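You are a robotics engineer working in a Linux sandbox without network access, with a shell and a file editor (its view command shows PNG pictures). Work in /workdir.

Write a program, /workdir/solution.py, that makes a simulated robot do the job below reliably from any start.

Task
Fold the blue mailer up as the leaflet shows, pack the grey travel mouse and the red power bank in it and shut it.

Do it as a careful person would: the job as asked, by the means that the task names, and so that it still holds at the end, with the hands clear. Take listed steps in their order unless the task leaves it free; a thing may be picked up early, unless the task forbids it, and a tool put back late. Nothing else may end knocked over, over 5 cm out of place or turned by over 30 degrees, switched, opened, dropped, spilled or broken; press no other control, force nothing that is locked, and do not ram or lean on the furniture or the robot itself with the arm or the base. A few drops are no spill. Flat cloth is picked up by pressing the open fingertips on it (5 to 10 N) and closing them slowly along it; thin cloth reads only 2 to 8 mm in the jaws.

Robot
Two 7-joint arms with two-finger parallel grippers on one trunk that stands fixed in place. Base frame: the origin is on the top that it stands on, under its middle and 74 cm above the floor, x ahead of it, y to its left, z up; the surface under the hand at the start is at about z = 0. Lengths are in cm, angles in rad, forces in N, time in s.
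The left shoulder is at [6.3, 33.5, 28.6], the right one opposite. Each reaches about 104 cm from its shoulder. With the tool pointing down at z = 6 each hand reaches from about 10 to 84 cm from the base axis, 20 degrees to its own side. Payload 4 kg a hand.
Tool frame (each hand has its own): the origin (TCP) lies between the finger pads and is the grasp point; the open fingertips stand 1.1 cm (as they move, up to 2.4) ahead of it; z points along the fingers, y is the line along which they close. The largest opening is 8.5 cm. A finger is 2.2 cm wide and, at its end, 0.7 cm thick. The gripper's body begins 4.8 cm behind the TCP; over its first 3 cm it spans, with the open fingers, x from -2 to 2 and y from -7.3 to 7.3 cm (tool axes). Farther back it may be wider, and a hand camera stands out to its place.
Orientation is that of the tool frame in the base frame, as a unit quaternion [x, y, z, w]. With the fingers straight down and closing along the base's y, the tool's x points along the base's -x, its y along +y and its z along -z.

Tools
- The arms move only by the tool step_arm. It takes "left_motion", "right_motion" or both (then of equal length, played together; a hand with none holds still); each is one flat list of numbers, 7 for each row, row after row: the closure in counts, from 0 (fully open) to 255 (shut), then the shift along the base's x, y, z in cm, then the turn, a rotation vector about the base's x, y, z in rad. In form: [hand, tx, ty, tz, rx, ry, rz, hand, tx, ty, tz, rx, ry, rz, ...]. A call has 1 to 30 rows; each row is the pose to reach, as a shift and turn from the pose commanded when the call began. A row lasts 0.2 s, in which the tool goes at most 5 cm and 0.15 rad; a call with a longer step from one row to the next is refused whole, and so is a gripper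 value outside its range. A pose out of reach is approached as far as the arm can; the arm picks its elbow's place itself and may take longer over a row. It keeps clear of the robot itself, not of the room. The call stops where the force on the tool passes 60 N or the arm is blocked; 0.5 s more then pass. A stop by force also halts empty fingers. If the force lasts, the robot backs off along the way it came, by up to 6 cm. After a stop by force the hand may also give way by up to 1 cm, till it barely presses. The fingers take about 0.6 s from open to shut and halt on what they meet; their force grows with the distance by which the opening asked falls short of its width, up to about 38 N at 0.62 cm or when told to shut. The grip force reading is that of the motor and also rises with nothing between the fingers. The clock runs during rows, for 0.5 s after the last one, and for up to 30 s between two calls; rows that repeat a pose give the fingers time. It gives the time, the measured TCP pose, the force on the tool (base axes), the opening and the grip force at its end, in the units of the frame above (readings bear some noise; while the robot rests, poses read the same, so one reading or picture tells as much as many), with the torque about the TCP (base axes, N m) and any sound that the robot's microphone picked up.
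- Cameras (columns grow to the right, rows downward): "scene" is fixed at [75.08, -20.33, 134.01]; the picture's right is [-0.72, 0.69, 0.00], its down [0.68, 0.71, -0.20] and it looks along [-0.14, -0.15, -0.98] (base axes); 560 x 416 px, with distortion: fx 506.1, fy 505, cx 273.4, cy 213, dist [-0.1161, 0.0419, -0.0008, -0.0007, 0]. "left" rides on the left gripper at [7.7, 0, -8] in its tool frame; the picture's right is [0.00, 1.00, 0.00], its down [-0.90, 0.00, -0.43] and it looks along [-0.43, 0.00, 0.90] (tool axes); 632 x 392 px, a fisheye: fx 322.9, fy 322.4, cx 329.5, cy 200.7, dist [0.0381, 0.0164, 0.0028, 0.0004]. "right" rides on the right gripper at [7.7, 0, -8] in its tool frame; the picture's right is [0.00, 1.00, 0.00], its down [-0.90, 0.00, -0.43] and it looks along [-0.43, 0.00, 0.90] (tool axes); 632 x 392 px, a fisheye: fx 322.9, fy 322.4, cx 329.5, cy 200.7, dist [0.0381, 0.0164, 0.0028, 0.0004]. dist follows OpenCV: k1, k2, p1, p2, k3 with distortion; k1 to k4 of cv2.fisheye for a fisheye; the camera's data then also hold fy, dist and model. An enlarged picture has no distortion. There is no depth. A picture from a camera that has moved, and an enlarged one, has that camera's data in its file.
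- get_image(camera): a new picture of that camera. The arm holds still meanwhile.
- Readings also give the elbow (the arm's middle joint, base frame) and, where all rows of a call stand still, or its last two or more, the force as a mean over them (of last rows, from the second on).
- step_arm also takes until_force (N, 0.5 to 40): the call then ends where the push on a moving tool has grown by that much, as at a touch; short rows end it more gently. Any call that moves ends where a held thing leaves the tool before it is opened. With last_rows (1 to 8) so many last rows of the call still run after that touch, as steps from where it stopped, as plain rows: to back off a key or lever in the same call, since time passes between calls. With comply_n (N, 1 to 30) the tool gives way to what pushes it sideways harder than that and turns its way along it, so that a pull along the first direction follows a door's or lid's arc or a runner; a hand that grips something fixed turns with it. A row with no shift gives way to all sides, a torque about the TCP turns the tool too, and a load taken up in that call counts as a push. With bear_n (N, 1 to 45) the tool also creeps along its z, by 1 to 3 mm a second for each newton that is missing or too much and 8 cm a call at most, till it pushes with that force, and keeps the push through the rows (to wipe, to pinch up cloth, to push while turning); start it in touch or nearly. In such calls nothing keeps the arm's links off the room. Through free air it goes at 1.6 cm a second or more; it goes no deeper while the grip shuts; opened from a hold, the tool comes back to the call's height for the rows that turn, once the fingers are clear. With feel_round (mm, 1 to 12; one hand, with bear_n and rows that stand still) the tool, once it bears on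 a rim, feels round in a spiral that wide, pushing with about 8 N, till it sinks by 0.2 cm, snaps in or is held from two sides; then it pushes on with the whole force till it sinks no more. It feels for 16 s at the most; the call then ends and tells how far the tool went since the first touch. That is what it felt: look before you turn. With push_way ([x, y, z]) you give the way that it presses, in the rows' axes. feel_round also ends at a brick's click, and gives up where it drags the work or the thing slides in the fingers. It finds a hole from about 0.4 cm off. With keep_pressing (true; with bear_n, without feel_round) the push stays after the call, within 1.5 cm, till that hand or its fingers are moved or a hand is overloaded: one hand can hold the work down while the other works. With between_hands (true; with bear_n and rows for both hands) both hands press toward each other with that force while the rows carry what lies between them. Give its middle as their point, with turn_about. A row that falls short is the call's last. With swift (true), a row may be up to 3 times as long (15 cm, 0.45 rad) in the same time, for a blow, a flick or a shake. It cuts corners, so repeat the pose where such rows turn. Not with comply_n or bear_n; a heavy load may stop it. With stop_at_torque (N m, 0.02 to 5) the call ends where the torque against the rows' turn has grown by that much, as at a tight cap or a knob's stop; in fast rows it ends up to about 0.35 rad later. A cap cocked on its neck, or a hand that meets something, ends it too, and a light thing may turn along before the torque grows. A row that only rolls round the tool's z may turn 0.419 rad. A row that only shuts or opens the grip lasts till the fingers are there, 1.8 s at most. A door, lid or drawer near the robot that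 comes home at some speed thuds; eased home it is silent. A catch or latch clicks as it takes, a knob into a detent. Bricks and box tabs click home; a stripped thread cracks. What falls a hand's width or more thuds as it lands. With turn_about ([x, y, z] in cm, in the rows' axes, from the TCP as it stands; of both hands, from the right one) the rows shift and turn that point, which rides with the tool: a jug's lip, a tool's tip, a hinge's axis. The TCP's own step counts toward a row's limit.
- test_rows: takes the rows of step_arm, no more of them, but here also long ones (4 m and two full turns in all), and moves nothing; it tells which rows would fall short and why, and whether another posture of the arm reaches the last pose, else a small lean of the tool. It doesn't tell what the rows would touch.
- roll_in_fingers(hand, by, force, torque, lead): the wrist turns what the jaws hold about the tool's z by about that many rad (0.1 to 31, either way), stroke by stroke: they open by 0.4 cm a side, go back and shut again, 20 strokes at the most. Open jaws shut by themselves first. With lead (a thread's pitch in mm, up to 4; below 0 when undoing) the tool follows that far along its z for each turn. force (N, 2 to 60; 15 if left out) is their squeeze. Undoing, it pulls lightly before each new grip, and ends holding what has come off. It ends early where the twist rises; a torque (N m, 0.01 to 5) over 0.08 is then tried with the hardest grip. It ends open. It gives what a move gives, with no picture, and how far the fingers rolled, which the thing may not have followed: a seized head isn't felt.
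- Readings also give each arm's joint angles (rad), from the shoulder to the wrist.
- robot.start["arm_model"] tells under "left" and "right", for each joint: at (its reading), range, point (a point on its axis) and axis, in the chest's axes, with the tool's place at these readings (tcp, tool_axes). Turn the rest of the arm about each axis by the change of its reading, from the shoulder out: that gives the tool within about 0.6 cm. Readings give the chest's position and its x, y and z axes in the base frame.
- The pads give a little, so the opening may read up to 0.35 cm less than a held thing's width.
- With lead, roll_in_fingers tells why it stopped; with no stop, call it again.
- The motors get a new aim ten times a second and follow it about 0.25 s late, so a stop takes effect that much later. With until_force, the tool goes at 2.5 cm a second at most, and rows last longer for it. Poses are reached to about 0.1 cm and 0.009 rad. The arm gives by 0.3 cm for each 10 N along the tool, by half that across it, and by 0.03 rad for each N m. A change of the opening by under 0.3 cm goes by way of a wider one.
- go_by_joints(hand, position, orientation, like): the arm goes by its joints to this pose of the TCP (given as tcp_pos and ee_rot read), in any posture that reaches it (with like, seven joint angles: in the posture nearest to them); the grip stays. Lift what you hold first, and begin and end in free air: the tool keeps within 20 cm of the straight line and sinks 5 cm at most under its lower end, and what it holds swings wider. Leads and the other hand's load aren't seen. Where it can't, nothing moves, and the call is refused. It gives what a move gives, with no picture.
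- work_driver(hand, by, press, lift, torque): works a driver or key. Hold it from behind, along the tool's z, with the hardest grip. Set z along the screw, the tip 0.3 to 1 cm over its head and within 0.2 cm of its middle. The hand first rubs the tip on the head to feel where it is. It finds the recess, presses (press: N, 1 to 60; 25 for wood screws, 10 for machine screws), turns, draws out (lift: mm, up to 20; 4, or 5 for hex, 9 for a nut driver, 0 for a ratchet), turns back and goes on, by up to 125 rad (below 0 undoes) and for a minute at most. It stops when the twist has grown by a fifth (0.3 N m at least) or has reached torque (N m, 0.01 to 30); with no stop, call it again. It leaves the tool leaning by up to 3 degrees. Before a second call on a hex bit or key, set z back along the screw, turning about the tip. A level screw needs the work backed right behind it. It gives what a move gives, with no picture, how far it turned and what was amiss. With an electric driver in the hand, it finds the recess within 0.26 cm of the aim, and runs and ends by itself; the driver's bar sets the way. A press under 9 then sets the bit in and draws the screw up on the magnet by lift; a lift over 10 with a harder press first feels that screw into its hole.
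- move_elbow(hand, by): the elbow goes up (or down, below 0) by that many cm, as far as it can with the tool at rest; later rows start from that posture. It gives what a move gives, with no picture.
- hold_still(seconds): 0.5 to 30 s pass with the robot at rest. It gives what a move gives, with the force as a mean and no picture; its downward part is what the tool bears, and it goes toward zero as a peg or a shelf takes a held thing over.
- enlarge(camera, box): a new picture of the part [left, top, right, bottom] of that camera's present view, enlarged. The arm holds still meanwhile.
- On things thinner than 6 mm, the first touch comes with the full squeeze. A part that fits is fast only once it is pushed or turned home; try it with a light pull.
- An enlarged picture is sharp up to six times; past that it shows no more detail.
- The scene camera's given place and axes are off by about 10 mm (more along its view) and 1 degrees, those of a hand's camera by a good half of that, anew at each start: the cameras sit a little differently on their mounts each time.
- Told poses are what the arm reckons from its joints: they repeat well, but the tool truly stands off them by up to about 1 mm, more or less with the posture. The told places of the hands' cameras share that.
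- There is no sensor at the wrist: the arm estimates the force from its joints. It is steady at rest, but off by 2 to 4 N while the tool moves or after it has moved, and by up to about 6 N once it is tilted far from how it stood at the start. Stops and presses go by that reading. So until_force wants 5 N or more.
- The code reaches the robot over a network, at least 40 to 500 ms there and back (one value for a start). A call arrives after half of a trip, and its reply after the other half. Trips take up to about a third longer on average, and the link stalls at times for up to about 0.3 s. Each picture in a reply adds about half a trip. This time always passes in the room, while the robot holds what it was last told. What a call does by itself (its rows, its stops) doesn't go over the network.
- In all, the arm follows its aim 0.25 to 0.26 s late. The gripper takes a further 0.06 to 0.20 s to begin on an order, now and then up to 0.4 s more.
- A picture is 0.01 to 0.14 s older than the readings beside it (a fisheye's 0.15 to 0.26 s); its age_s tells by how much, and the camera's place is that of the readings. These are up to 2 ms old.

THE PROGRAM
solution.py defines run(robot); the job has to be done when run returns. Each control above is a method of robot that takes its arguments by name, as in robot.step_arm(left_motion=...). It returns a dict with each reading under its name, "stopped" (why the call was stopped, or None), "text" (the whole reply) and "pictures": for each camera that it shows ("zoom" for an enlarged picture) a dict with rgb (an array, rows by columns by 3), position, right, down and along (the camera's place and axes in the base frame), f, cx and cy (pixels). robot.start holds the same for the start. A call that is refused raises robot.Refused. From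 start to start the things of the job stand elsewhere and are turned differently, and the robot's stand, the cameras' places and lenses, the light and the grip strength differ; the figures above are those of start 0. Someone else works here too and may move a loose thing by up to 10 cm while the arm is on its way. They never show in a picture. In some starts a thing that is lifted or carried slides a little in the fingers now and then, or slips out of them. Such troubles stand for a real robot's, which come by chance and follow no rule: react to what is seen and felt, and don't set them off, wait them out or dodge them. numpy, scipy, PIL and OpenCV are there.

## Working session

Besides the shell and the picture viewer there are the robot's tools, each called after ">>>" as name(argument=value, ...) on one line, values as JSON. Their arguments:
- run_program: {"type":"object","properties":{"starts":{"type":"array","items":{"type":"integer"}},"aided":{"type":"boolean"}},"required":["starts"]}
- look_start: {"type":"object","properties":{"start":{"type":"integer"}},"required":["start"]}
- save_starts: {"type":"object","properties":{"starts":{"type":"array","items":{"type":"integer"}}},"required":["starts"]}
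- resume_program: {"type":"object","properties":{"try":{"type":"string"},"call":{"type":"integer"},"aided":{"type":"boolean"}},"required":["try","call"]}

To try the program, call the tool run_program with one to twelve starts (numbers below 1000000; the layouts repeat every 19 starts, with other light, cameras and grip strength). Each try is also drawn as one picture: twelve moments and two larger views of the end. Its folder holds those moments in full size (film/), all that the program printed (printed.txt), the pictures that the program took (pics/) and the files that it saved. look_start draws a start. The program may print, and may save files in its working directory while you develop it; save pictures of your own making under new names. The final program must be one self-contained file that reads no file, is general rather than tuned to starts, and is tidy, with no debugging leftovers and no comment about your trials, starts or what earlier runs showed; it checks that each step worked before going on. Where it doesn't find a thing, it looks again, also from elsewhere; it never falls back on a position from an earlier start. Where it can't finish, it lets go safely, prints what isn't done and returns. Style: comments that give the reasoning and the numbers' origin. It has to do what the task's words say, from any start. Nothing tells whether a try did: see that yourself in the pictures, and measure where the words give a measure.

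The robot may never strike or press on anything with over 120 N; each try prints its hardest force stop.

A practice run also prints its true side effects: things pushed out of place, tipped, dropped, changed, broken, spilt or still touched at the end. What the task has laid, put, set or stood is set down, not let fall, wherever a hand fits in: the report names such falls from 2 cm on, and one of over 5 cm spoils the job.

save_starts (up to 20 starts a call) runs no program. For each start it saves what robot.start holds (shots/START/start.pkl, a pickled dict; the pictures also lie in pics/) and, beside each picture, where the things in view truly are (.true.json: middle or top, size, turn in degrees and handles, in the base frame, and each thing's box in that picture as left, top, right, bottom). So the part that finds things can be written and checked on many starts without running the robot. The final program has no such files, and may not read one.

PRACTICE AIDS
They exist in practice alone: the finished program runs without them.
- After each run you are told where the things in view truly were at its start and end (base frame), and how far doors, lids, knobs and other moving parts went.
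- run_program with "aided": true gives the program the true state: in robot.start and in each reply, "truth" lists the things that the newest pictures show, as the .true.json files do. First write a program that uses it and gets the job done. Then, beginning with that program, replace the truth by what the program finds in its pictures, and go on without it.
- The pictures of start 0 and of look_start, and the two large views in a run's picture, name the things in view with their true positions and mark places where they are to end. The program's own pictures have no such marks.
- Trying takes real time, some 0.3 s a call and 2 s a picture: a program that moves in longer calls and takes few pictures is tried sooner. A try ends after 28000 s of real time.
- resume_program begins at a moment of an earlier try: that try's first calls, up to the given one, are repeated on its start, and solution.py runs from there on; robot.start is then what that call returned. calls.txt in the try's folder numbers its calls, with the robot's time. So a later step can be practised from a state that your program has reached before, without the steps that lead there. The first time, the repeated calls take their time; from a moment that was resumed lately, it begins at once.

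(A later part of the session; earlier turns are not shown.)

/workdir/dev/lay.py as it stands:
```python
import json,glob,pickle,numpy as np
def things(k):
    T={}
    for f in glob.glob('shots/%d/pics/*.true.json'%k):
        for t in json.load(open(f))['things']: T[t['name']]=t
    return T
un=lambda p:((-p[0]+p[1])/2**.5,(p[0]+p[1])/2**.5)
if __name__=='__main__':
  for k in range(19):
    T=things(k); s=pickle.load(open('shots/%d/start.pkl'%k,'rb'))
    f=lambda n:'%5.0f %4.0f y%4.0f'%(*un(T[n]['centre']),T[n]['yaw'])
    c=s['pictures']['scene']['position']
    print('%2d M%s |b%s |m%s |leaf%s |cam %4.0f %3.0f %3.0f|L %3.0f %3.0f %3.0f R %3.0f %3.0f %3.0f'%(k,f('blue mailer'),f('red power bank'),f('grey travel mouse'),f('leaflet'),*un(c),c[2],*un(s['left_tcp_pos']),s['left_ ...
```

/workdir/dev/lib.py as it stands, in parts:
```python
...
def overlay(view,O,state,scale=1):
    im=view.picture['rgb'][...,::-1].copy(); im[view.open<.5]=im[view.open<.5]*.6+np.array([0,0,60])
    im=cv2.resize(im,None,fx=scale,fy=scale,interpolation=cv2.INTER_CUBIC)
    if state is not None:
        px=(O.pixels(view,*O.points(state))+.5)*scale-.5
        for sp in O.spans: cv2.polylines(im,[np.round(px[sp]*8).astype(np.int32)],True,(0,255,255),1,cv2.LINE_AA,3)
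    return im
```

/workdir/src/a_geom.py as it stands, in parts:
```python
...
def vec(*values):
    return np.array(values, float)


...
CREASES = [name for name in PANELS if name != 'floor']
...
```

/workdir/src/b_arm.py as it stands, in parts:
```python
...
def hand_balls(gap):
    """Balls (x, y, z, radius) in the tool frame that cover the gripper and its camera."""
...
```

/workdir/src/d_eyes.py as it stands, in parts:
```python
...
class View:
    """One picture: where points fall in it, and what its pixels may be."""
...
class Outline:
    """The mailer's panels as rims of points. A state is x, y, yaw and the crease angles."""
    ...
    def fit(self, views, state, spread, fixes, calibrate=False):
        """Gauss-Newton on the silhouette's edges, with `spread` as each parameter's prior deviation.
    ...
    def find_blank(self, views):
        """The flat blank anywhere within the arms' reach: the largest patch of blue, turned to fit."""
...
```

```bash
cd /workdir; cat src/g_pack.py src/h_job.py dev/hook.py dev/lib.py dev/mock.py; cat runs/054_start12/log.txt | head -40
```

```text
class Packer(Folder):
    def unpacked(self):
        return []


# ------------------------------------------------------------------------------- the job

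class Job(Packer):
    """Does whichever step the mailer, as last seen, needs next."""

    TRIES = 4   # of any one step

    def next_step(self):
        """The first step that is still to do, as (what it is, method, arguments); None at the end."""
        fold = self.fold
        if self.table is None:
            return 'finding the mailer', self.survey, ()
        if fold['wall', -1] < 45:
            if not self.at_edge():
                return "sliding the mailer to the table's edge", self.slide_to_edge, ()
            return 'folding the front wall', self.fold_front, ()
        if fold['wall', 1] < 45:
            return 'folding the back wall', self.fold_back, ()
        if fold['lid'] < 45 and not self.lies_at(*WORK_PLACE):
            return 'turning the mailer to the arms', self.turn_to_arms, ()
        open_ends = [s for s in (-1, 1) if s not in self.latched]
        for s in open_ends:
            if min(fold['ear', s, 1], fold['ear', s, -1]) < 62:
                return f'folding the ears at the {HAND[s]} hand', self.fold_ears, (s,)
        for s in open_ends[::-1]:
            if fold['outer', s] < 27:
                return f'raising the outer wall at the {HAND[s]} hand', self.raise_flap, (s,)
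        for s in open_ends:
            return f'rolling the inner wall at the {HAND[s]} hand', self.roll_wall, (s,)
        if fold['lid'] > 80:
            return None
        if fold['tuck'] < 30:
            return 'creasing the tuck flap', self.crease_tuck, ()
        for s in ENDS:
            if fold['wing', s] < 80:
                return f'creasing the lid wing at the {HAND[s]} hand', self.crease_wing, (s,)
        for thing in self.unpacked():
            return f'packing the {thing.name}', self.pack, (thing,)
        return 'shutting the lid', self.shut_lid, ()

    def let_go(self):
        """Open the fingers a little and draw each hand back the way it points."""
        hands = self.hands
        for s in ENDS:
            hands.aim[s] = hands.measured(s)
            pose = hands.pose(s)
            if pose[0][2] < 21:
                gap = min(FULL, hands.opening(s) + 2) if pose[2] < hands.opening(s) - 0.1 else pose[2]
                try:
                    self.move({s: [backed(pose, 0, gap), backed(pose, 8, gap), raised(backed(pose, 12, gap), 4)]},
                              step=2)
                except Trouble as trouble:
                    print(f'The {HAND[s]} hand could not back off: {trouble}.')

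    def do(self):
        tries, lost = {}, False
        while True:
            what, step, arguments = ('seeing the mailer', self.look, ()) if lost else self.next_step() or (None,) * 3
            if what is None:
                print('The mailer is folded, packed and shut.')
                return
            tries[what] = tries.get(what, 0) + 1
            if tries[what] > self.TRIES * (3 if lost else 1):
                print(f'Not done: {what}, and the steps after it.')
                return
            try:
                step(*arguments)
                lost = False
            except Trouble as trouble:
                print(f'Trouble while {what}: {trouble}.')
                self.let_go()
                lost = self.table is not None


def run(robot):
    Job(robot).do()


# ================= practice only =================
import pickle, base64, time
TRUE = {('wall', -1): 'front wall', ('wall', 1): 'back wall', 'lid': 'lid', 'tuck': 'tuck flap'}
for _s, _n in ((-1, 'left'), (1, 'right')):
    TRUE.update({('ear', _s, -1): _n + ' front ear', ('ear', _s, 1): _n + ' back ear', ('outer', _s): _n + ' outer wall', ('top', _s): _n + ' wall top', ('inner', _s): _n + ' inner wall', ('wing', _s): _n + ' lid wing'})
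AB = {k: ''.join(w[0] for w in n.split()) for k, n in TRUE.items()}
class D: n = 0; T = {}; fold = {}; shown = {}; looks = 0; snaps = 0; job = None; elbow = 0; pics = []
def log(*a):
    with open('log.txt', 'a') as f: print(*a, file=f)
ff = lambda v, n=1: ','.join(('%.' + str(n) + 'f') % x for x in v)
class Spy:
    def __init__(s, robot): s._r = robot; s.start = robot.start; s.Refused = robot.Refused; note(robot.start)
    def __getattr__(s, k):
        def call(**kw):
            D.n += 1; r = getattr(s._r, k)(**kw); note(r)
            if k in ('get_image', 'enlarge'): D.pics.append(D.n)
            else:
                for line in r['text'].split('\n'):
                    if line.strip() and not line.startswith(('time_s', 'left_', 'right_', 'chest', 'left joints allow', 'right joints allow', 'stops so far', 'truth', 'truly')): log('    >>', line[:170])
                e = (r['right_elbow'][0] + r['right_elbow'][1]) / 2 ** .5; D.elbow = min(D.elbow, e)
            return r
        return call
def note(r):
    if 'truth' not in r: return
    now = {t['name'].replace('blue mailer ', ''): t for t in r['truth']}
    D.fresh = now; D.T.update(now)
    for k, n in TRUE.items():
        if n in now: D.fold[k] = now[n]['now']
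def true_box():
    m = D.T.get('blue mailer')
    if not m: return None
    return Frame(m['centre'], m['yaw'])
def snap(hands, label):
    m = D.T.get('blue mailer')
    if not m: return
    fr = placed(D.fold); F = hands.frame; Rm = F.axes.T @ rot(Z, m['yaw']); tm = F.inward(m['centre']) - Z * .15
    if m['tilt'] > 0:
        src = [(0, 0, .15)]; dst = [m['centre']]
        for k in (('wall', 1), ('wall', -1), ('outer', 1), ('outer', -1)):
            if TRUE[k] in D.fresh: src.append((*PANELS[k][1], .15)); dst.append(D.fresh[TRUE[k]]['pivot'])
        src = np.array(src, float); dst = F.inward(dst)
        if len(src) >= 3 and np.linalg.matrix_rank(src - src.mean(0), 0.1) == 2:
            Rm = Rotation.align_vectors(dst - dst.mean(0), src - src.mean(0))[0].as_matrix(); tm = dst.mean(0) - Rm @ src.mean(0)
    k = 11; im = np.full((300, 1320, 3), 255, np.uint8)
    views = [(lambda p: np.c_[260 + k * p[:, 0], 275 - k * p[:, 2]], 0, 520), (lambda p: np.c_[200 + k * p[:, 1], 275 - k * p[:, 2]], 520, 950), (lambda p: np.c_[185 + 7 * p[:, 0], 190 - 7 * p[:, 1]], 950, 1320)]
    for f, u0, u1 in views:
        v = np.full((300, u1 - u0, 3), 255, np.uint8)
        if u0 < 900: cv2.line(v, (0, 275), (600, 275), (150, 150, 150))
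        poly = lambda q, col, hull=False: cv2.polylines(v, [cv2.convexHull((f(q) * 16).astype(np.int32)) if hull else (f(q) * 16).astype(np.int32)], True, col, 1, cv2.LINE_AA, 4)
        for s, col in ((1, (0, 150, 0)), (-1, (0, 0, 220))):
            p, R = hands.measured(s)
            for box in hand_boxes(min(8.5, hands.opening(s))): poly(F.inward(box @ R.T + p), col, True)
        for name, (_, _, _, pts) in PANELS.items():
            R, t = fr[name]; poly((np.c_[pts, np.full(len(pts), .15)] @ R.T + t) @ Rm.T + tm, (200, 80, 0))
        for n in ('grey travel mouse', 'red power bank'):
            if n in D.T:
                t = D.T[n]; c = np.array([(a, b, c) for a in (-.5, .5) for b in (-.5, .5) for c in (-.5, .5)]) * t['size']
                poly(F.inward(c @ rot(Z, t['yaw']).T + t['centre']), (0, 0, 0), True)
        im[:, u0:u1] = v; im[:, u0] = 0
    cv2.putText(im, label, (5, 15), 0, .5, (0, 0, 0)); im[-1] = 0
    cv2.imwrite('snap_%03d.png' % D.n, im)
def hand_boxes(gap):
    a = tip_ahead(gap); h = gap / 2; out = []
    def prism(pts, x0, x1): out.append(np.array([(x, y, z) for x in (x0, x1) for y, z in pts]))
    rect = lambda y0, y1, z0, z1: [(y0, z0), (y1, z0), (y1, z1), (y0, z1)]
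    k = 6.1 + 1.2 * min(1, gap / 8.5); kz = -6.2 - 3 * gap / 8.5
    for s in (1, -1):
        prism(rect(s * h, s * (h + .7), a, a - 3.7), -1.1, 1.1); prism(rect(s * h, s * (h + 1.3), a - .7, a - 5), -1.0, 1.0)
        prism([(s * (h + .5), a - 4.2), (s * (h + 3.2), a - 4.3), (s * k, kz), (s * 3, -8.5)], -1.4, 1.4)
    prism([(-1.5, -4.8), (1.5, -4.8), (4.2, -8), (-4.2, -8)], -2, 2); prism(rect(-3.7, 3.7, -9.8, -35), -3.7, 3.7)
    prism(rect(-1.7, 1.7, -8.2, -12.3), -5.4, -3.3); prism(rect(-2, 2, -8.3, -12), 6, 9.6); prism(rect(-4, 4, -13.6, -16.5), 3.5, 7.7)
    return out
import sys
_move = Hands.move
def move(self, ways, *a, **k):
    f = sys._getframe(1); label = '%s:%d' % (f.f_code.co_name, f.f_lineno - f.f_code.co_firstlineno)
    try: return _move(self, ways, *a, **k)
    finally:
        ch = {n: x for n, x in D.fold.items() if abs(x - D.shown.get(n, 0)) > 2.5}; D.shown.update(ch)
        txt = ' '.join('%s=%.0f' % (AB[n], x) for n, x in ch.items()); m = D.T.get('blue mailer')
        if m:
            o = self.frame.inward(m['centre']); dy = wrapped(m['yaw'] - self.frame.yaw)
            if np.abs(o - Z * .2).max() > .25 or abs(dy) > 1.5 or m['tilt']: txt += ' M%s y%+.0f t%s' % (ff(o), dy, m['tilt'])
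        sw = lambda s: math.degrees(Arm.swivel(self.arms[s].forward(self.joints(s))[2]))
        log('  %d %s %s' % (D.n, label, txt), *['|%s %s F%s g%.1f s%.0f r%.0f' % (HAND[s][0].upper(), ff(self.pose(s, True)[0]), ff(self.force(s), 0), self.opening(s), sw(s), self.arms[s].room(self.joints(s))) for s in ways])
        snap(self, '%d %s' % (D.n, label))
Hands.move = move
_read = Eyes.read_mailer
def read_mailer(self, views, box, fold, *a):
    t = time.time(); got = _read(self, views, box, fold, *a); tb = true_box()
    pickle.dump(dict(views=[(v.camera, {k: x for k, x in v.picture.items() if k != 'rgb'}, v.mount, cv2.imencode('.png', v.picture['rgb'])[1]) for v in views], balls=self.hands.balls(), fixes=self.fixes, box=(box.origin, box.yaw), fold=dict(fold), args=a,
                     true=(D.T.get('blue mailer'), dict(D.fold)), things={n: D.T.get(n) for n in ('grey travel mouse', 'red power bank')}), open('look_%03d.pkl' % D.n, 'wb'))
    txt = 'LOOK %d %s %.1fs' % (D.n, self.tally.tolist(), time.time() - t)
    if got and tb:
        txt += ' err %s y%.1f ' % (ff(tb.inward(got[0].origin)[:2], 2), wrapped(got[0].yaw - tb.yaw)) + ' '.join('%s %.0f/%.0f' % (AB[n], got[1][n], D.fold[n]) for n in CREASES if n in D.fold and abs(got[1][n] - D.fold[n]) > 4)
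    elif got: txt += ' ' + ' '.join('%s=%.0f' % (AB[n], x) for n, x in got[1].items() if abs(x) > 4)
    else: txt += ' NOT SEEN'
    log(txt)
    if TRUST and tb:
        if got and np.linalg.norm(got[0].origin - tb.origin) < .25 and abs(wrapped(got[0].yaw - tb.yaw)) < 1: tb = got[0]
        return tb, {**fold, **D.fold}
    return got
Eyes.read_mailer = read_mailer
_next = Job.next_step
def next_step(self):
    n = _next(self); h = self.hands
    if self.box is not None:
        tb = true_box()
        if tb and not D.looks: log('survey err', ff(tb.inward(self.box.origin)[:2], 2), '%.1f' % wrapped(self.box.yaw - tb.yaw), getattr(self, 'tally', np.zeros(0)).tolist(), 'edge', self.table and (ff(self.table.origin), round(self.table.yaw, 1)), {c: ff(x, 2) for c, x in self.eyes.fixes.items()})
        D.looks += 1
    log('STEP call %d t%.0f elbow %.0f: %s' % (D.n, h.now['time_s'], D.elbow, n and n[0])); D.elbow = 0
    keep = {k: v for k, v in self.__dict__.items() if k not in ('hands', 'eyes', 'move')}
    enc = lambda v: ('F', v.origin, v.yaw) if isinstance(v, Frame) else v
    pickle.dump(dict(n=D.n, job={k: enc(v) for k, v in keep.items()}, aim=h.aim, gap=h.gap, fixes=self.eyes.fixes, now={k: v for k, v in h.now.items() if k not in ('pictures', 'truth', 'text')}, model={k: D.first[k] for k in ('arm_model', 'chest position')},
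                     scene={k: v for k, v in D.first['pictures']['scene'].items() if k != 'rgb'}, size=D.first['pictures']['scene']['rgb'].shape, fold=D.fold), open('mark_%03d.pkl' % D.n, 'wb'))
    if n and STOP and STOP in n[0]: raise SystemExit
    return n
Job.next_step = next_step
def run(robot):
    spy = Spy(robot); D.first = robot.start
    if STATE:
        d = pickle.loads(base64.b64decode(STATE)); D.n = d['n']; D.fold = {**d['fold'], **D.fold}; D.looks = 1
        D.first = spy.start = {**d['now'], **d['model'], 'text': '', 'pictures': {'scene': {**d['scene'], 'rgb': np.full(d['size'], 128, np.uint8)}}}
    job = Job(spy)
    if STATE:
        job.__dict__.update({k: Frame(v[1], v[2]) if isinstance(v, tuple) and v[:1] == ('F',) else v for k, v in d['job'].items()})
        job.hands.aim, job.hands.gap, job.eyes.fixes = d['aim'], d['gap'], d['fixes']; job.place(job.box); job.look()
    try: job.do()
    except SystemExit: print('stopped for practice')
import sys,glob,pickle,json,time
sys.path.insert(0,'/workdir/dev')
from lay import things,un
exec(''.join(open(f).read() for f in sorted(glob.glob('/workdir/src/*.py'))))
def views_of(s,cams=('scene','left','right')):
    arms={h:Arm(s,h) for h in ('left','right')}
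    balls=np.vstack([arms[h].balls(vec(*s[h+'_joint angles']),s[h+'_finger_gap']) for h in arms])
    return [View(c,s['pictures'][c],np.eye(3) if c=='scene' else Rotation.from_quat(s[c+'_ee_rot']).as_matrix(),balls) for c in cams]
def overlay(view,O,state,scale=1):
    im=view.picture['rgb'][...,::-1].copy(); im[view.open<.5]=im[view.open<.5]*.6+np.array([0,0,60])
    im=cv2.resize(im,None,fx=scale,fy=scale,interpolation=cv2.INTER_CUBIC)
    if state is not None:
        px=(O.pixels(view,*O.points(state))+.5)*scale-.5
        for sp in O.spans: cv2.polylines(im,[np.round(px[sp]*8).astype(np.int32)],True,(0,255,255),1,cv2.LINE_AA,3)
    return im
# kinematic dry run: joint room along every move, for given swivels
from lib import *
VERB=len(sys.argv)<4
class Mock:
    class Refused(Exception): pass
    def __init__(s,start):
        s.start=start; s.arms={h:Arm(start,h) for h in ('left','right')}; s.q={h:vec(*start[h+'_joint angles']) for h in s.arms}
        s.p={h:s.arms[h].forward(s.q[h])[:2] for h in s.arms}; s.g={h:8.5 for h in s.arms}; s.worst={}; s.trace=[]
    def reply(s):
        r={'stopped':None,'text':'heard: click, click'}
        for h in s.arms:
            r.update({h+'_tcp_pos':s.p[h][0],h+'_ee_rot':Rotation.from_matrix(s.p[h][1]).as_quat(),h+'_finger_gap':max(s.g[h],.9),h+'_joint angles':s.q[h],h+'_contact_force':[0,0,0]})
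        return r
    def track(s,h):
        a=s.arms[h]; sw=math.degrees(a.swivel(a.forward(s.q[h])[2])); best=None
        for w in (sw,sw-4,sw+4):
            q=a.solve(*s.p[h],w,s.q[h].copy())
            if q is not None:
                v=min(a.room(q),20)-.02*abs(w)-.01*np.degrees(np.abs(q-s.q[h]).max())
                if best is None or v>best[0]: best=(v,q,w)
        if best is None: room,q,w=-99,s.q[h],sw
        else: _,q,w=best; room=a.room(q)
        s.q[h]=q; s.trace.append((h,q.copy(),s.g[h]))
        if room<s.worst.get(h,(999,))[0]: s.worst[h]=(room,np.degrees(q).round().astype(int).tolist(),round(w),sys._getframe(4).f_lineno if False else s.line)
    def step_arm(s,**k):
        f=sys._getframe(1)
        while f.f_code.co_name in ('call','move','settle'): f=f.f_back
        s.line='%s:%d'%(f.f_code.co_name,f.f_lineno-f.f_code.co_firstlineno)
        for h in s.arms:
            if h+'_motion' in k:
                p,R=s.p[h]; last=np.zeros(7)
< truncated lines 259-261 >
... last=row; s.p[h]=(p+row[1:4],Rotation.from_rotvec(row[4:]).as_matrix()@R); s.g[h]=8.5*(1-row[0]/255); s.track(h)
        return s.reply()
    def go_by_joints(s,hand,position,orientation,like):
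        if VERB: print('    jump',hand,np.degrees(s.q[hand]).round(),'->',np.degrees(like).round())
        s.p[hand]=(vec(*position),Rotation.from_quat(orientation).as_matrix()); s.q[hand]=vec(*like); return s.reply()
    def move_elbow(s,hand,by): return s.reply()
def dry(k,upto=99):
    st=pickle.load(open('/workdir/shots/%d/start.pkl'%k,'rb')); T=things(k); m=Mock(st); j=Job(m)
    j.place(Frame(T['blue mailer']['centre'],T['blue mailer']['yaw'])); j.table=Frame(vec(1,1,0)*32.2/2**.5,135)
    def look(expected=None,stand_back=True):
        j.fold.update(expected or {})
        if stand_back: j.hands.settle({s:j.vantage(s) for s in ENDS})
    j.look=look
    for s in ENDS: j.hands.travel(s,j.rolled_vantage(s,-55))
    j.move({s:[j.rolled_vantage(s,35)] for s in ENDS})
    what='survey'
    for i in range(upto):
        if VERB or any(w[0]<12 for w in m.worst.values()): print(k,what[:34],*['%s %.0f %s s%d %s'%(h[0],*w) for h,w in m.worst.items() if w[0]<12])
        m.worst={}
        n=j.next_step()
        if not n: break
        what=n[0]; n[1](*n[2])
    return m,j
if __name__=='__main__':
    for k in sys.argv[2:]: dry(int(k),int(sys.argv[1]))
STEP call 0 t0 elbow 0: finding the mailer
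  6 survey:15  M-0.1,0.3,0.2 y-0 t0 |L 20.0,-2.0,21.9 F3,-0,3 g8.5 s-12 r65 |R -5.0,14.0,25.0 F-2,-1,0 g8.5 s-1 r34
survey err 0.13,-0.35 0.3 [[218, 218], [172, 141], [162, 105], [188, 188], [139, 91], [196, 189], [180, 180], [210, 204], [168, 168]] edge None {'scene': '-1.10,-0.04,-1.67,0.55,0.15,0.12', 'left': '-0.86,0.21,0.69,0.50,-0.33,0.12', 'right': '0.66,0.62,-1.40,-0.36,0.25,0.49'}
STEP call 9 t13 elbow -18: finding the mailer
  18 survey:15  M-0.3,0.4,0.2 y+0 t0 |L 20.0,-2.0,22.1 F-0,0,3 g8.5 s-12 r65 |R -5.0,14.0,25.1 F-3,-1,-0 g8.5 s-0 r33
STEP call 21 t28 elbow -18: finding the mailer
  30 survey:15  M-0.3,0.4,0.2 y-0 t0 |L 20.0,-1.9,22.0 F1,-1,2 g8.5 s-12 r65 |R -5.0,14.0,25.0 F-2,-0,0 g8.5 s-0 r33
STEP call 33 t44 elbow -18: finding the mailer
  42 survey:15  M-0.3,0.4,0.2 y+0 t0 |L 20.0,-2.0,22.0 F-0,-0,3 g8.5 s-12 r65 |R -5.0,14.0,25.0 F-4,-1,2 g8.5 s-0 r33
STEP call 45 t58 elbow -18: finding the mailer
```

```bash
cd /workdir; cat runs/054_start12/pics/005_left.json; echo; cat runs/054_start12/pics/004_zoom.json; echo; cat > dev/t2.py <<'EOF'
from lib import *
R='/workdir/runs/054_start12/pics/'
def load(name):
    j=json.load(open(R+name+'.json')); j['rgb']=cv2.imread(R+name+'.png')[...,::-1].copy()
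    return j
EOF
python3 - <<'EOF'
import json
j=json.load(open('/workdir/runs/054_start12/pics/005_left.json')); print(j.keys())
EOF
```

```text
{"position": [49.16, -18.19, 33.33], "right": [-0.9361, 0.2054, -0.2854], "down": [0.2406, 0.9661, -0.094], "along": [0.2565, -0.1567, -0.9538], "f": 322.9, "cx": 329.5, "cy": 200.7, "fy": 322.4, "dist": [0.0381, 0.0164, 0.0028, 0.0004], "model": "fisheye", "age_s": 0.194}
{"position": [72.92, -18.54, 96.06], "right": [-0.646, 0.7634, 0.0], "down": [0.7232, 0.612, -0.3199], "along": [-0.2442, -0.2067, -0.9474], "f": 712.6, "cx": 271.5, "cy": 191.3, "age_s": 0.085}
dict_keys(['position', 'right', 'down', 'along', 'f', 'cx', 'cy', 'fy', 'dist', 'model', 'age_s'])
```

```bash
cd /workdir; cat > dev/t2.py <<'EOF'
from lib import *
R='/workdir/runs/054_start12/pics/'
def load(name):
    j=json.load(open(R+name+'.json')); j['rgb']=cv2.imread(R+name+'.png')[...,::-1].copy()
    return j
def mk(name):
    p=load(name); cam=name.split('_')[1]
    if cam in('scene','zoom'): return View('scene',p,np.eye(3),np.zeros((0,4)))
    A=np.column_stack([p['right'],p['down'],p['along']]); C=np.array([[0,1,0],[-.9,0,-.43],[-.43,0,.9]]).T; C/=np.linalg.norm(C,axis=0)
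    M=A@C.T; tcp=np.array(p['position'])-M@vec(7.7,0,-8); b=hand_balls(8.5); b[:,:3]=b[:,:3]@M.T+tcp
    return View(cam,p,M,b)
names=['000_scene','000_left','000_right','004_zoom','005_left','006_right','008_zoom','009_left','010_right']
V=[mk(n) for n in names]; O=Outline(); T=things(12)['blue mailer']; print(T['centre'],T['yaw'])
fixes={c:np.zeros(6) for c in ('scene','left','right')}
spread=np.r_[10,10,10,np.zeros(len(CREASES))]
st=O.find_blank(V[:3]); st,t=O.fit(V[:3],st,spread,fixes,True); print(st[:3],t.tolist(),fixes)
st,t=O.fit(V,st,spread,fixes,True); print(st[:3],t.tolist(),fixes)
ims=[cv2.resize(overlay(v,O,st,1),(632,392)) for v in V]
cv2.imwrite('/workdir/pics/s.png',np.vstack([np.hstack(ims[i:i+3]) for i in (0,3,6)]))
EOF
cd dev; python3 t2.py
```

```text
Traceback (most recent call last):
  File "/workdir/dev/t2.py", line 13, in <module>
    V=[mk(n) for n in names]; O=Outline(); T=things(12)['blue mailer']; print(T['centre'],T['yaw'])
                                             ~~~~~~~~~~^^^^^^^^^^^^^^^
KeyError: 'blue mailer'
```

View /workdir/pics/s.png

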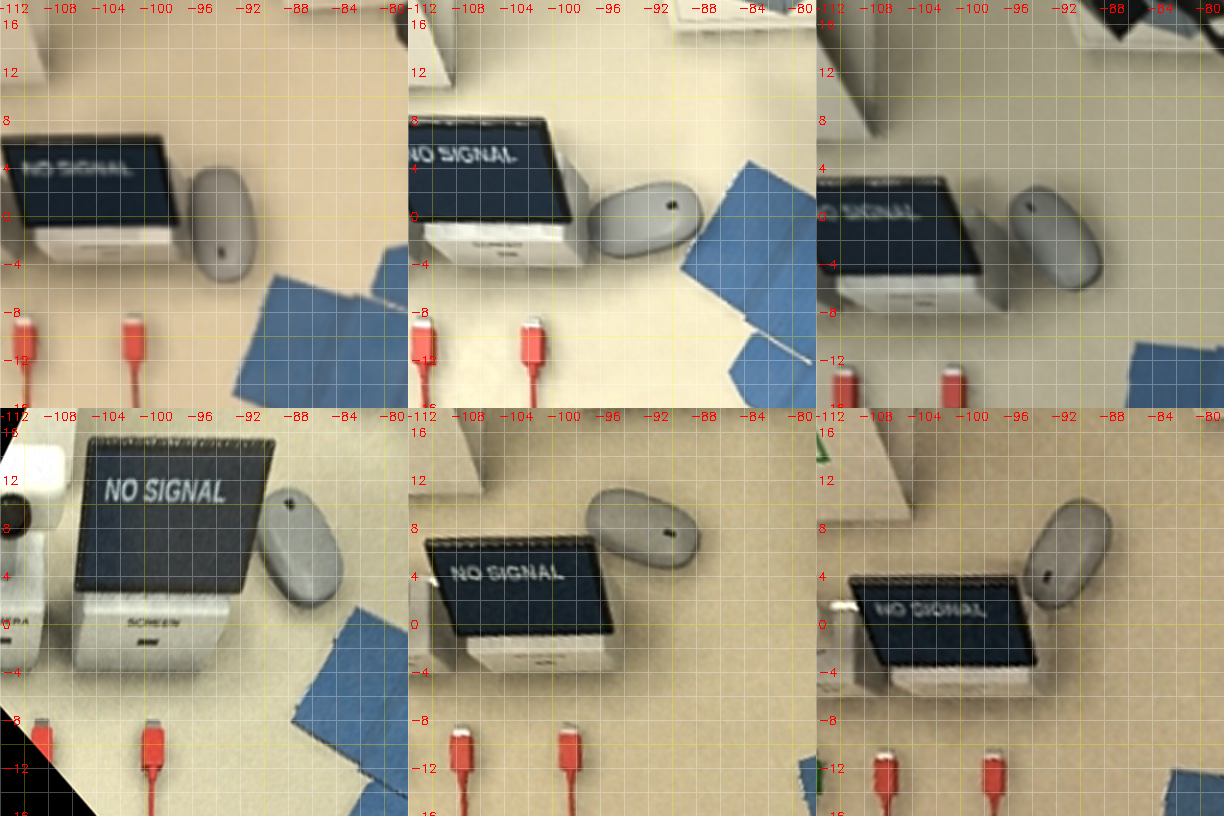

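```bash
cd /workdir/dev; cat lay.py; sed -i "s/T=things(12)\['blue mailer'\]; print(T\['centre'\],T\['yaw'\])/T=things(12); print({k:(v.get('centre'),v.get('yaw')) for k,v in T.items() if k.endswith('mailer')})/" t2.py; python3 t2.py
```

```text
import json,glob,pickle,numpy as np
def things(k):
    T={}
    for f in glob.glob('shots/%d/pics/*.true.json'%k):
        for t in json.load(open(f))['things']: T[t['name']]=t
    return T
un=lambda p:((-p[0]+p[1])/2**.5,(p[0]+p[1])/2**.5)
if __name__=='__main__':
  for k in range(19):
    T=things(k); s=pickle.load(open('shots/%d/start.pkl'%k,'rb'))
    f=lambda n:'%5.0f %4.0f y%4.0f'%(*un(T[n]['centre']),T[n]['yaw'])
    c=s['pictures']['scene']['position']
    print('%2d M%s |b%s |m%s |leaf%s |cam %4.0f %3.0f %3.0f|L %3.0f %3.0f %3.0f R %3.0f %3.0f %3.0f'%(k,f('blue mailer'),f('red power bank'),f('grey travel mouse'),f('leaflet'),*un(c),c[2],*un(s['left_tcp_pos']),s['left_tcp_pos'][2],*un(s['right_tcp_pos']),s['right_tcp_pos'][2]), np.round(s['chest position'],1)[2])
{}
[ 55.51185868 -37.10041592 103.30030617] [[218, 218], [159, 157], [172, 171]] {'scene': array([-0.63895469,  0.09153866, -1.29082932,  0.76151362,  0.16199419,
        0.43801801]), 'left': array([-1.04581644, -1.24476694,  0.8534852 , -0.19760363, -0.38846347,
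       -0.35872924]), 'right': array([ 0.40823953,  1.13917881, -1.15044636, -0.34025467, -0.25715692,
        0.11672407])}
[ 55.04596838 -37.39409796 102.90143132] [[218, 218], [163, 106], [174, 144], [223, 211], [139, 91], [188, 185], [223, 220], [211, 205], [166, 166]] {'scene': array([-1.15139724, -0.05821214, -1.66249564,  0.56408352,  0.1220742 ,
        0.11874453]), 'left': array([-0.85716555,  0.21567429,  0.69204544,  0.49946714, -0.32900721,
        0.12389482]), 'right': array([ 0.6621898 ,  0.6144122 , -1.39775793, -0.35861214,  0.25120909,
        0.48504127])}
```

View /workdir/pics/s.png

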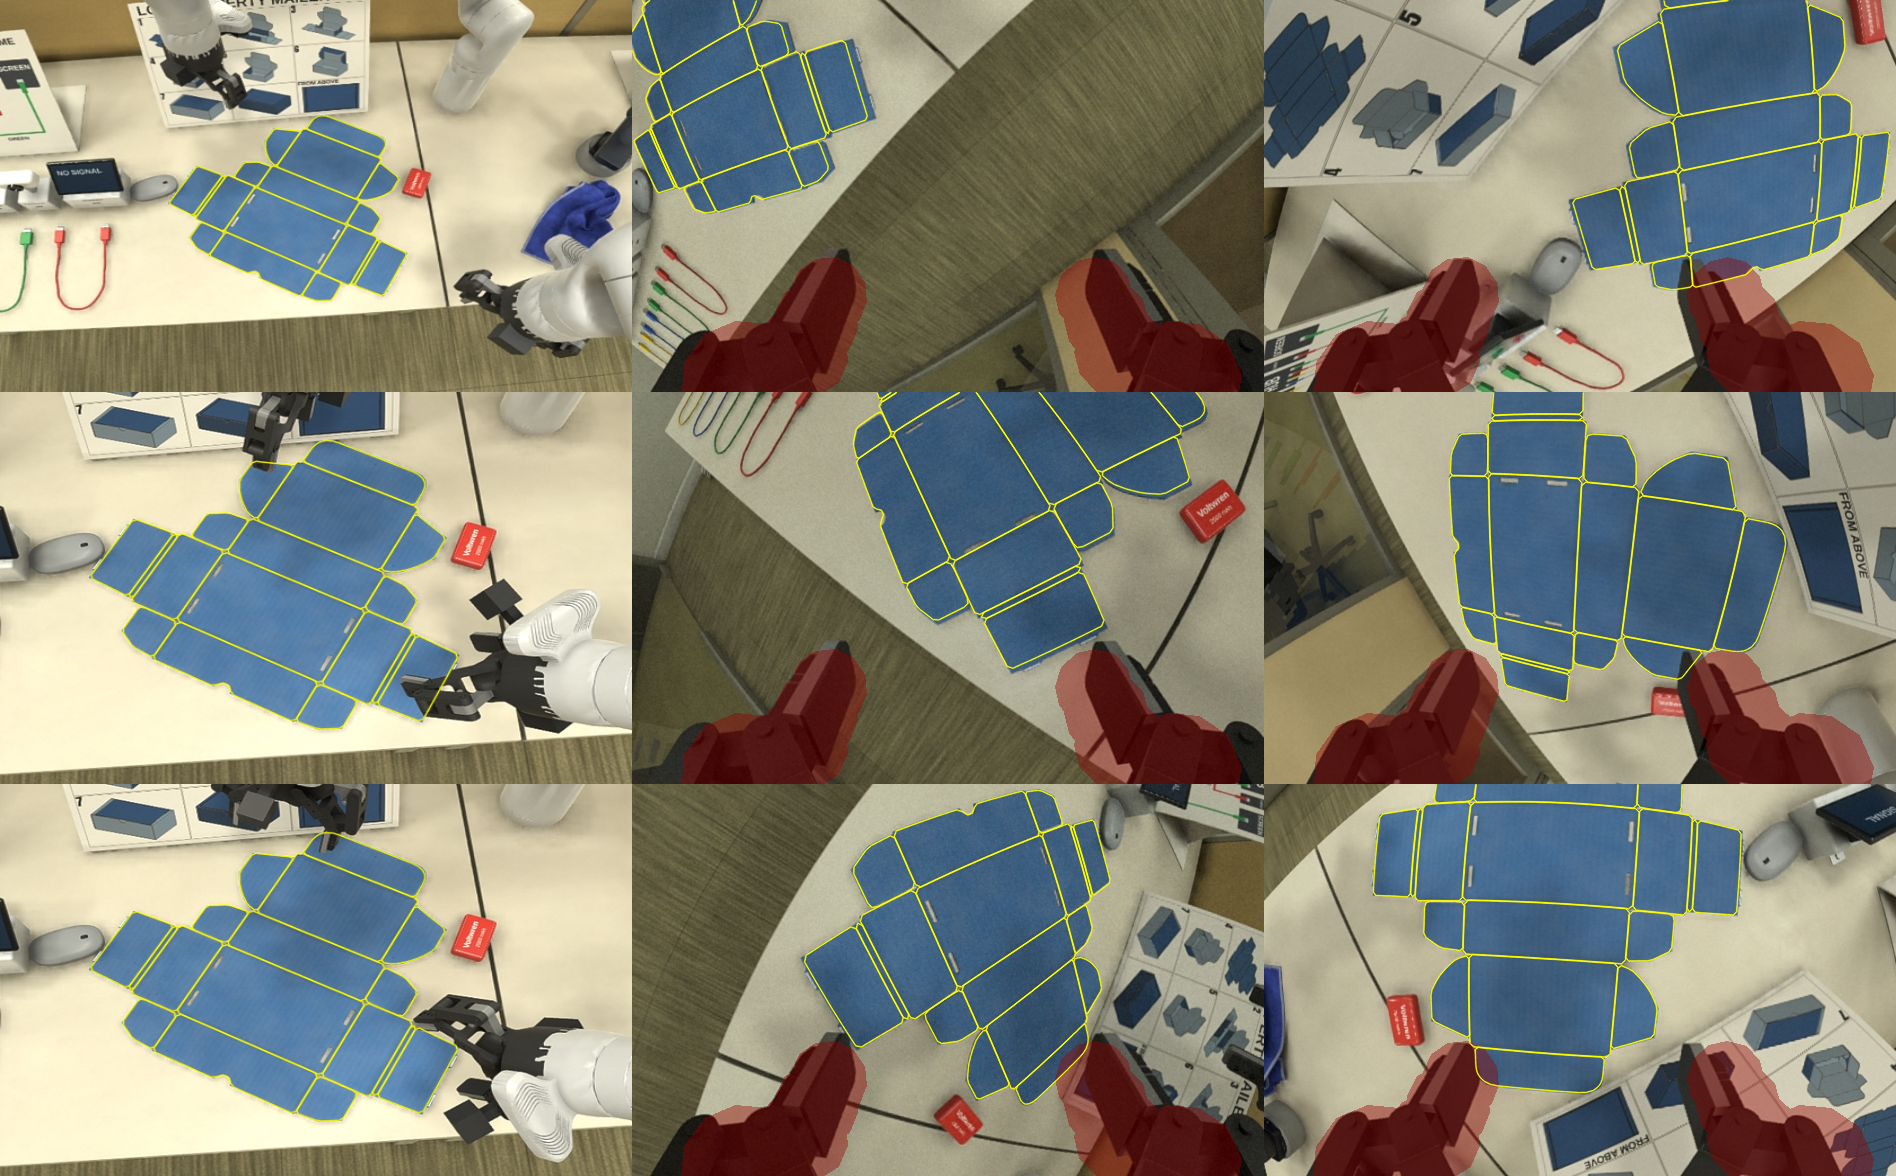

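```bash
cd /workdir/dev; sed -i "s#glob.glob('shots#glob.glob('/workdir/shots#; s#open('shots#open('/workdir/shots#" lay.py; cat > t3.py <<'EOF'
exec(open('t2.py').read().split("fixes={c")[0])
T=T['blue mailer']; true=np.r_[T['centre'][:2],T['yaw'],np.zeros(len(CREASES))]
np.set_printoptions(precision=2,suppress=True)
names+=['019_left','020_right','023_left','024_right','012_left','013_right']; V=[mk(n) for n in names]
for n,v in sorted(zip(names,V),key=lambda a:a[1].camera):
    fixes={v.camera:np.zeros(6)}
    for i in range(2): st,t=O.fit([v],true,np.zeros(len(true)),fixes,True) if False else O.fit([v],true,np.r_[.001,np.zeros(len(true)-1)],fixes,True)
    print(n,t.tolist(),fixes[v.camera],v.picture['age_s'])
EOF
python3 t3.py
```

```text
{'blue mailer': ([55.2, -37.3, 0.2], 103.0)}
000_left [[159, 157]] [-0.92 -1.39  0.86 -0.18 -0.36 -0.07] 0.203
005_left [[136, 136]] [-0.46 -0.31  0.82  0.26 -0.56 -0.07] 0.194
009_left [[210, 208]] [-0.71  0.    0.76  0.28 -0.38  0.03] 0.22
019_left [[138, 138]] [-0.44 -0.3   0.84  0.24 -0.55 -0.07] 0.219
023_left [[210, 210]] [-0.74  0.06  0.72  0.26 -0.37 -0.13] 0.202
012_left [[206, 205]] [-0.71  0.01  0.72  0.3  -0.39 -0.04] 0.192
000_right [[171, 170]] [ 0.79  1.01 -1.15 -0.36 -0.22  0.39] 0.204
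006_right [[190, 186]] [ 0.57  0.77 -1.21  0.16  0.19  0.4 ] 0.215
010_right [[166, 165]] [ 0.72  0.61 -1.28 -0.25  0.42  0.41] 0.228
020_right [[192, 187]] [ 0.6   0.73 -1.23  0.17  0.19  0.43] 0.217
024_right [[166, 165]] [ 0.7   0.56 -1.29 -0.26  0.43  0.4 ] 0.2
013_right [[165, 165]] [ 0.72  0.61 -1.29 -0.26  0.43  0.43] 0.22
000_scene [[217, 217]] [-0.76 -0.   -1.37  0.66  0.23  0.17] 0.092
004_zoom [[221, 209]] [-0.95 -0.08 -1.6   0.65  0.16  0.2 ] 0.085
008_zoom [[220, 217]] [-0.9  -0.06 -1.65  0.62  0.19  0.18] 0.079
```

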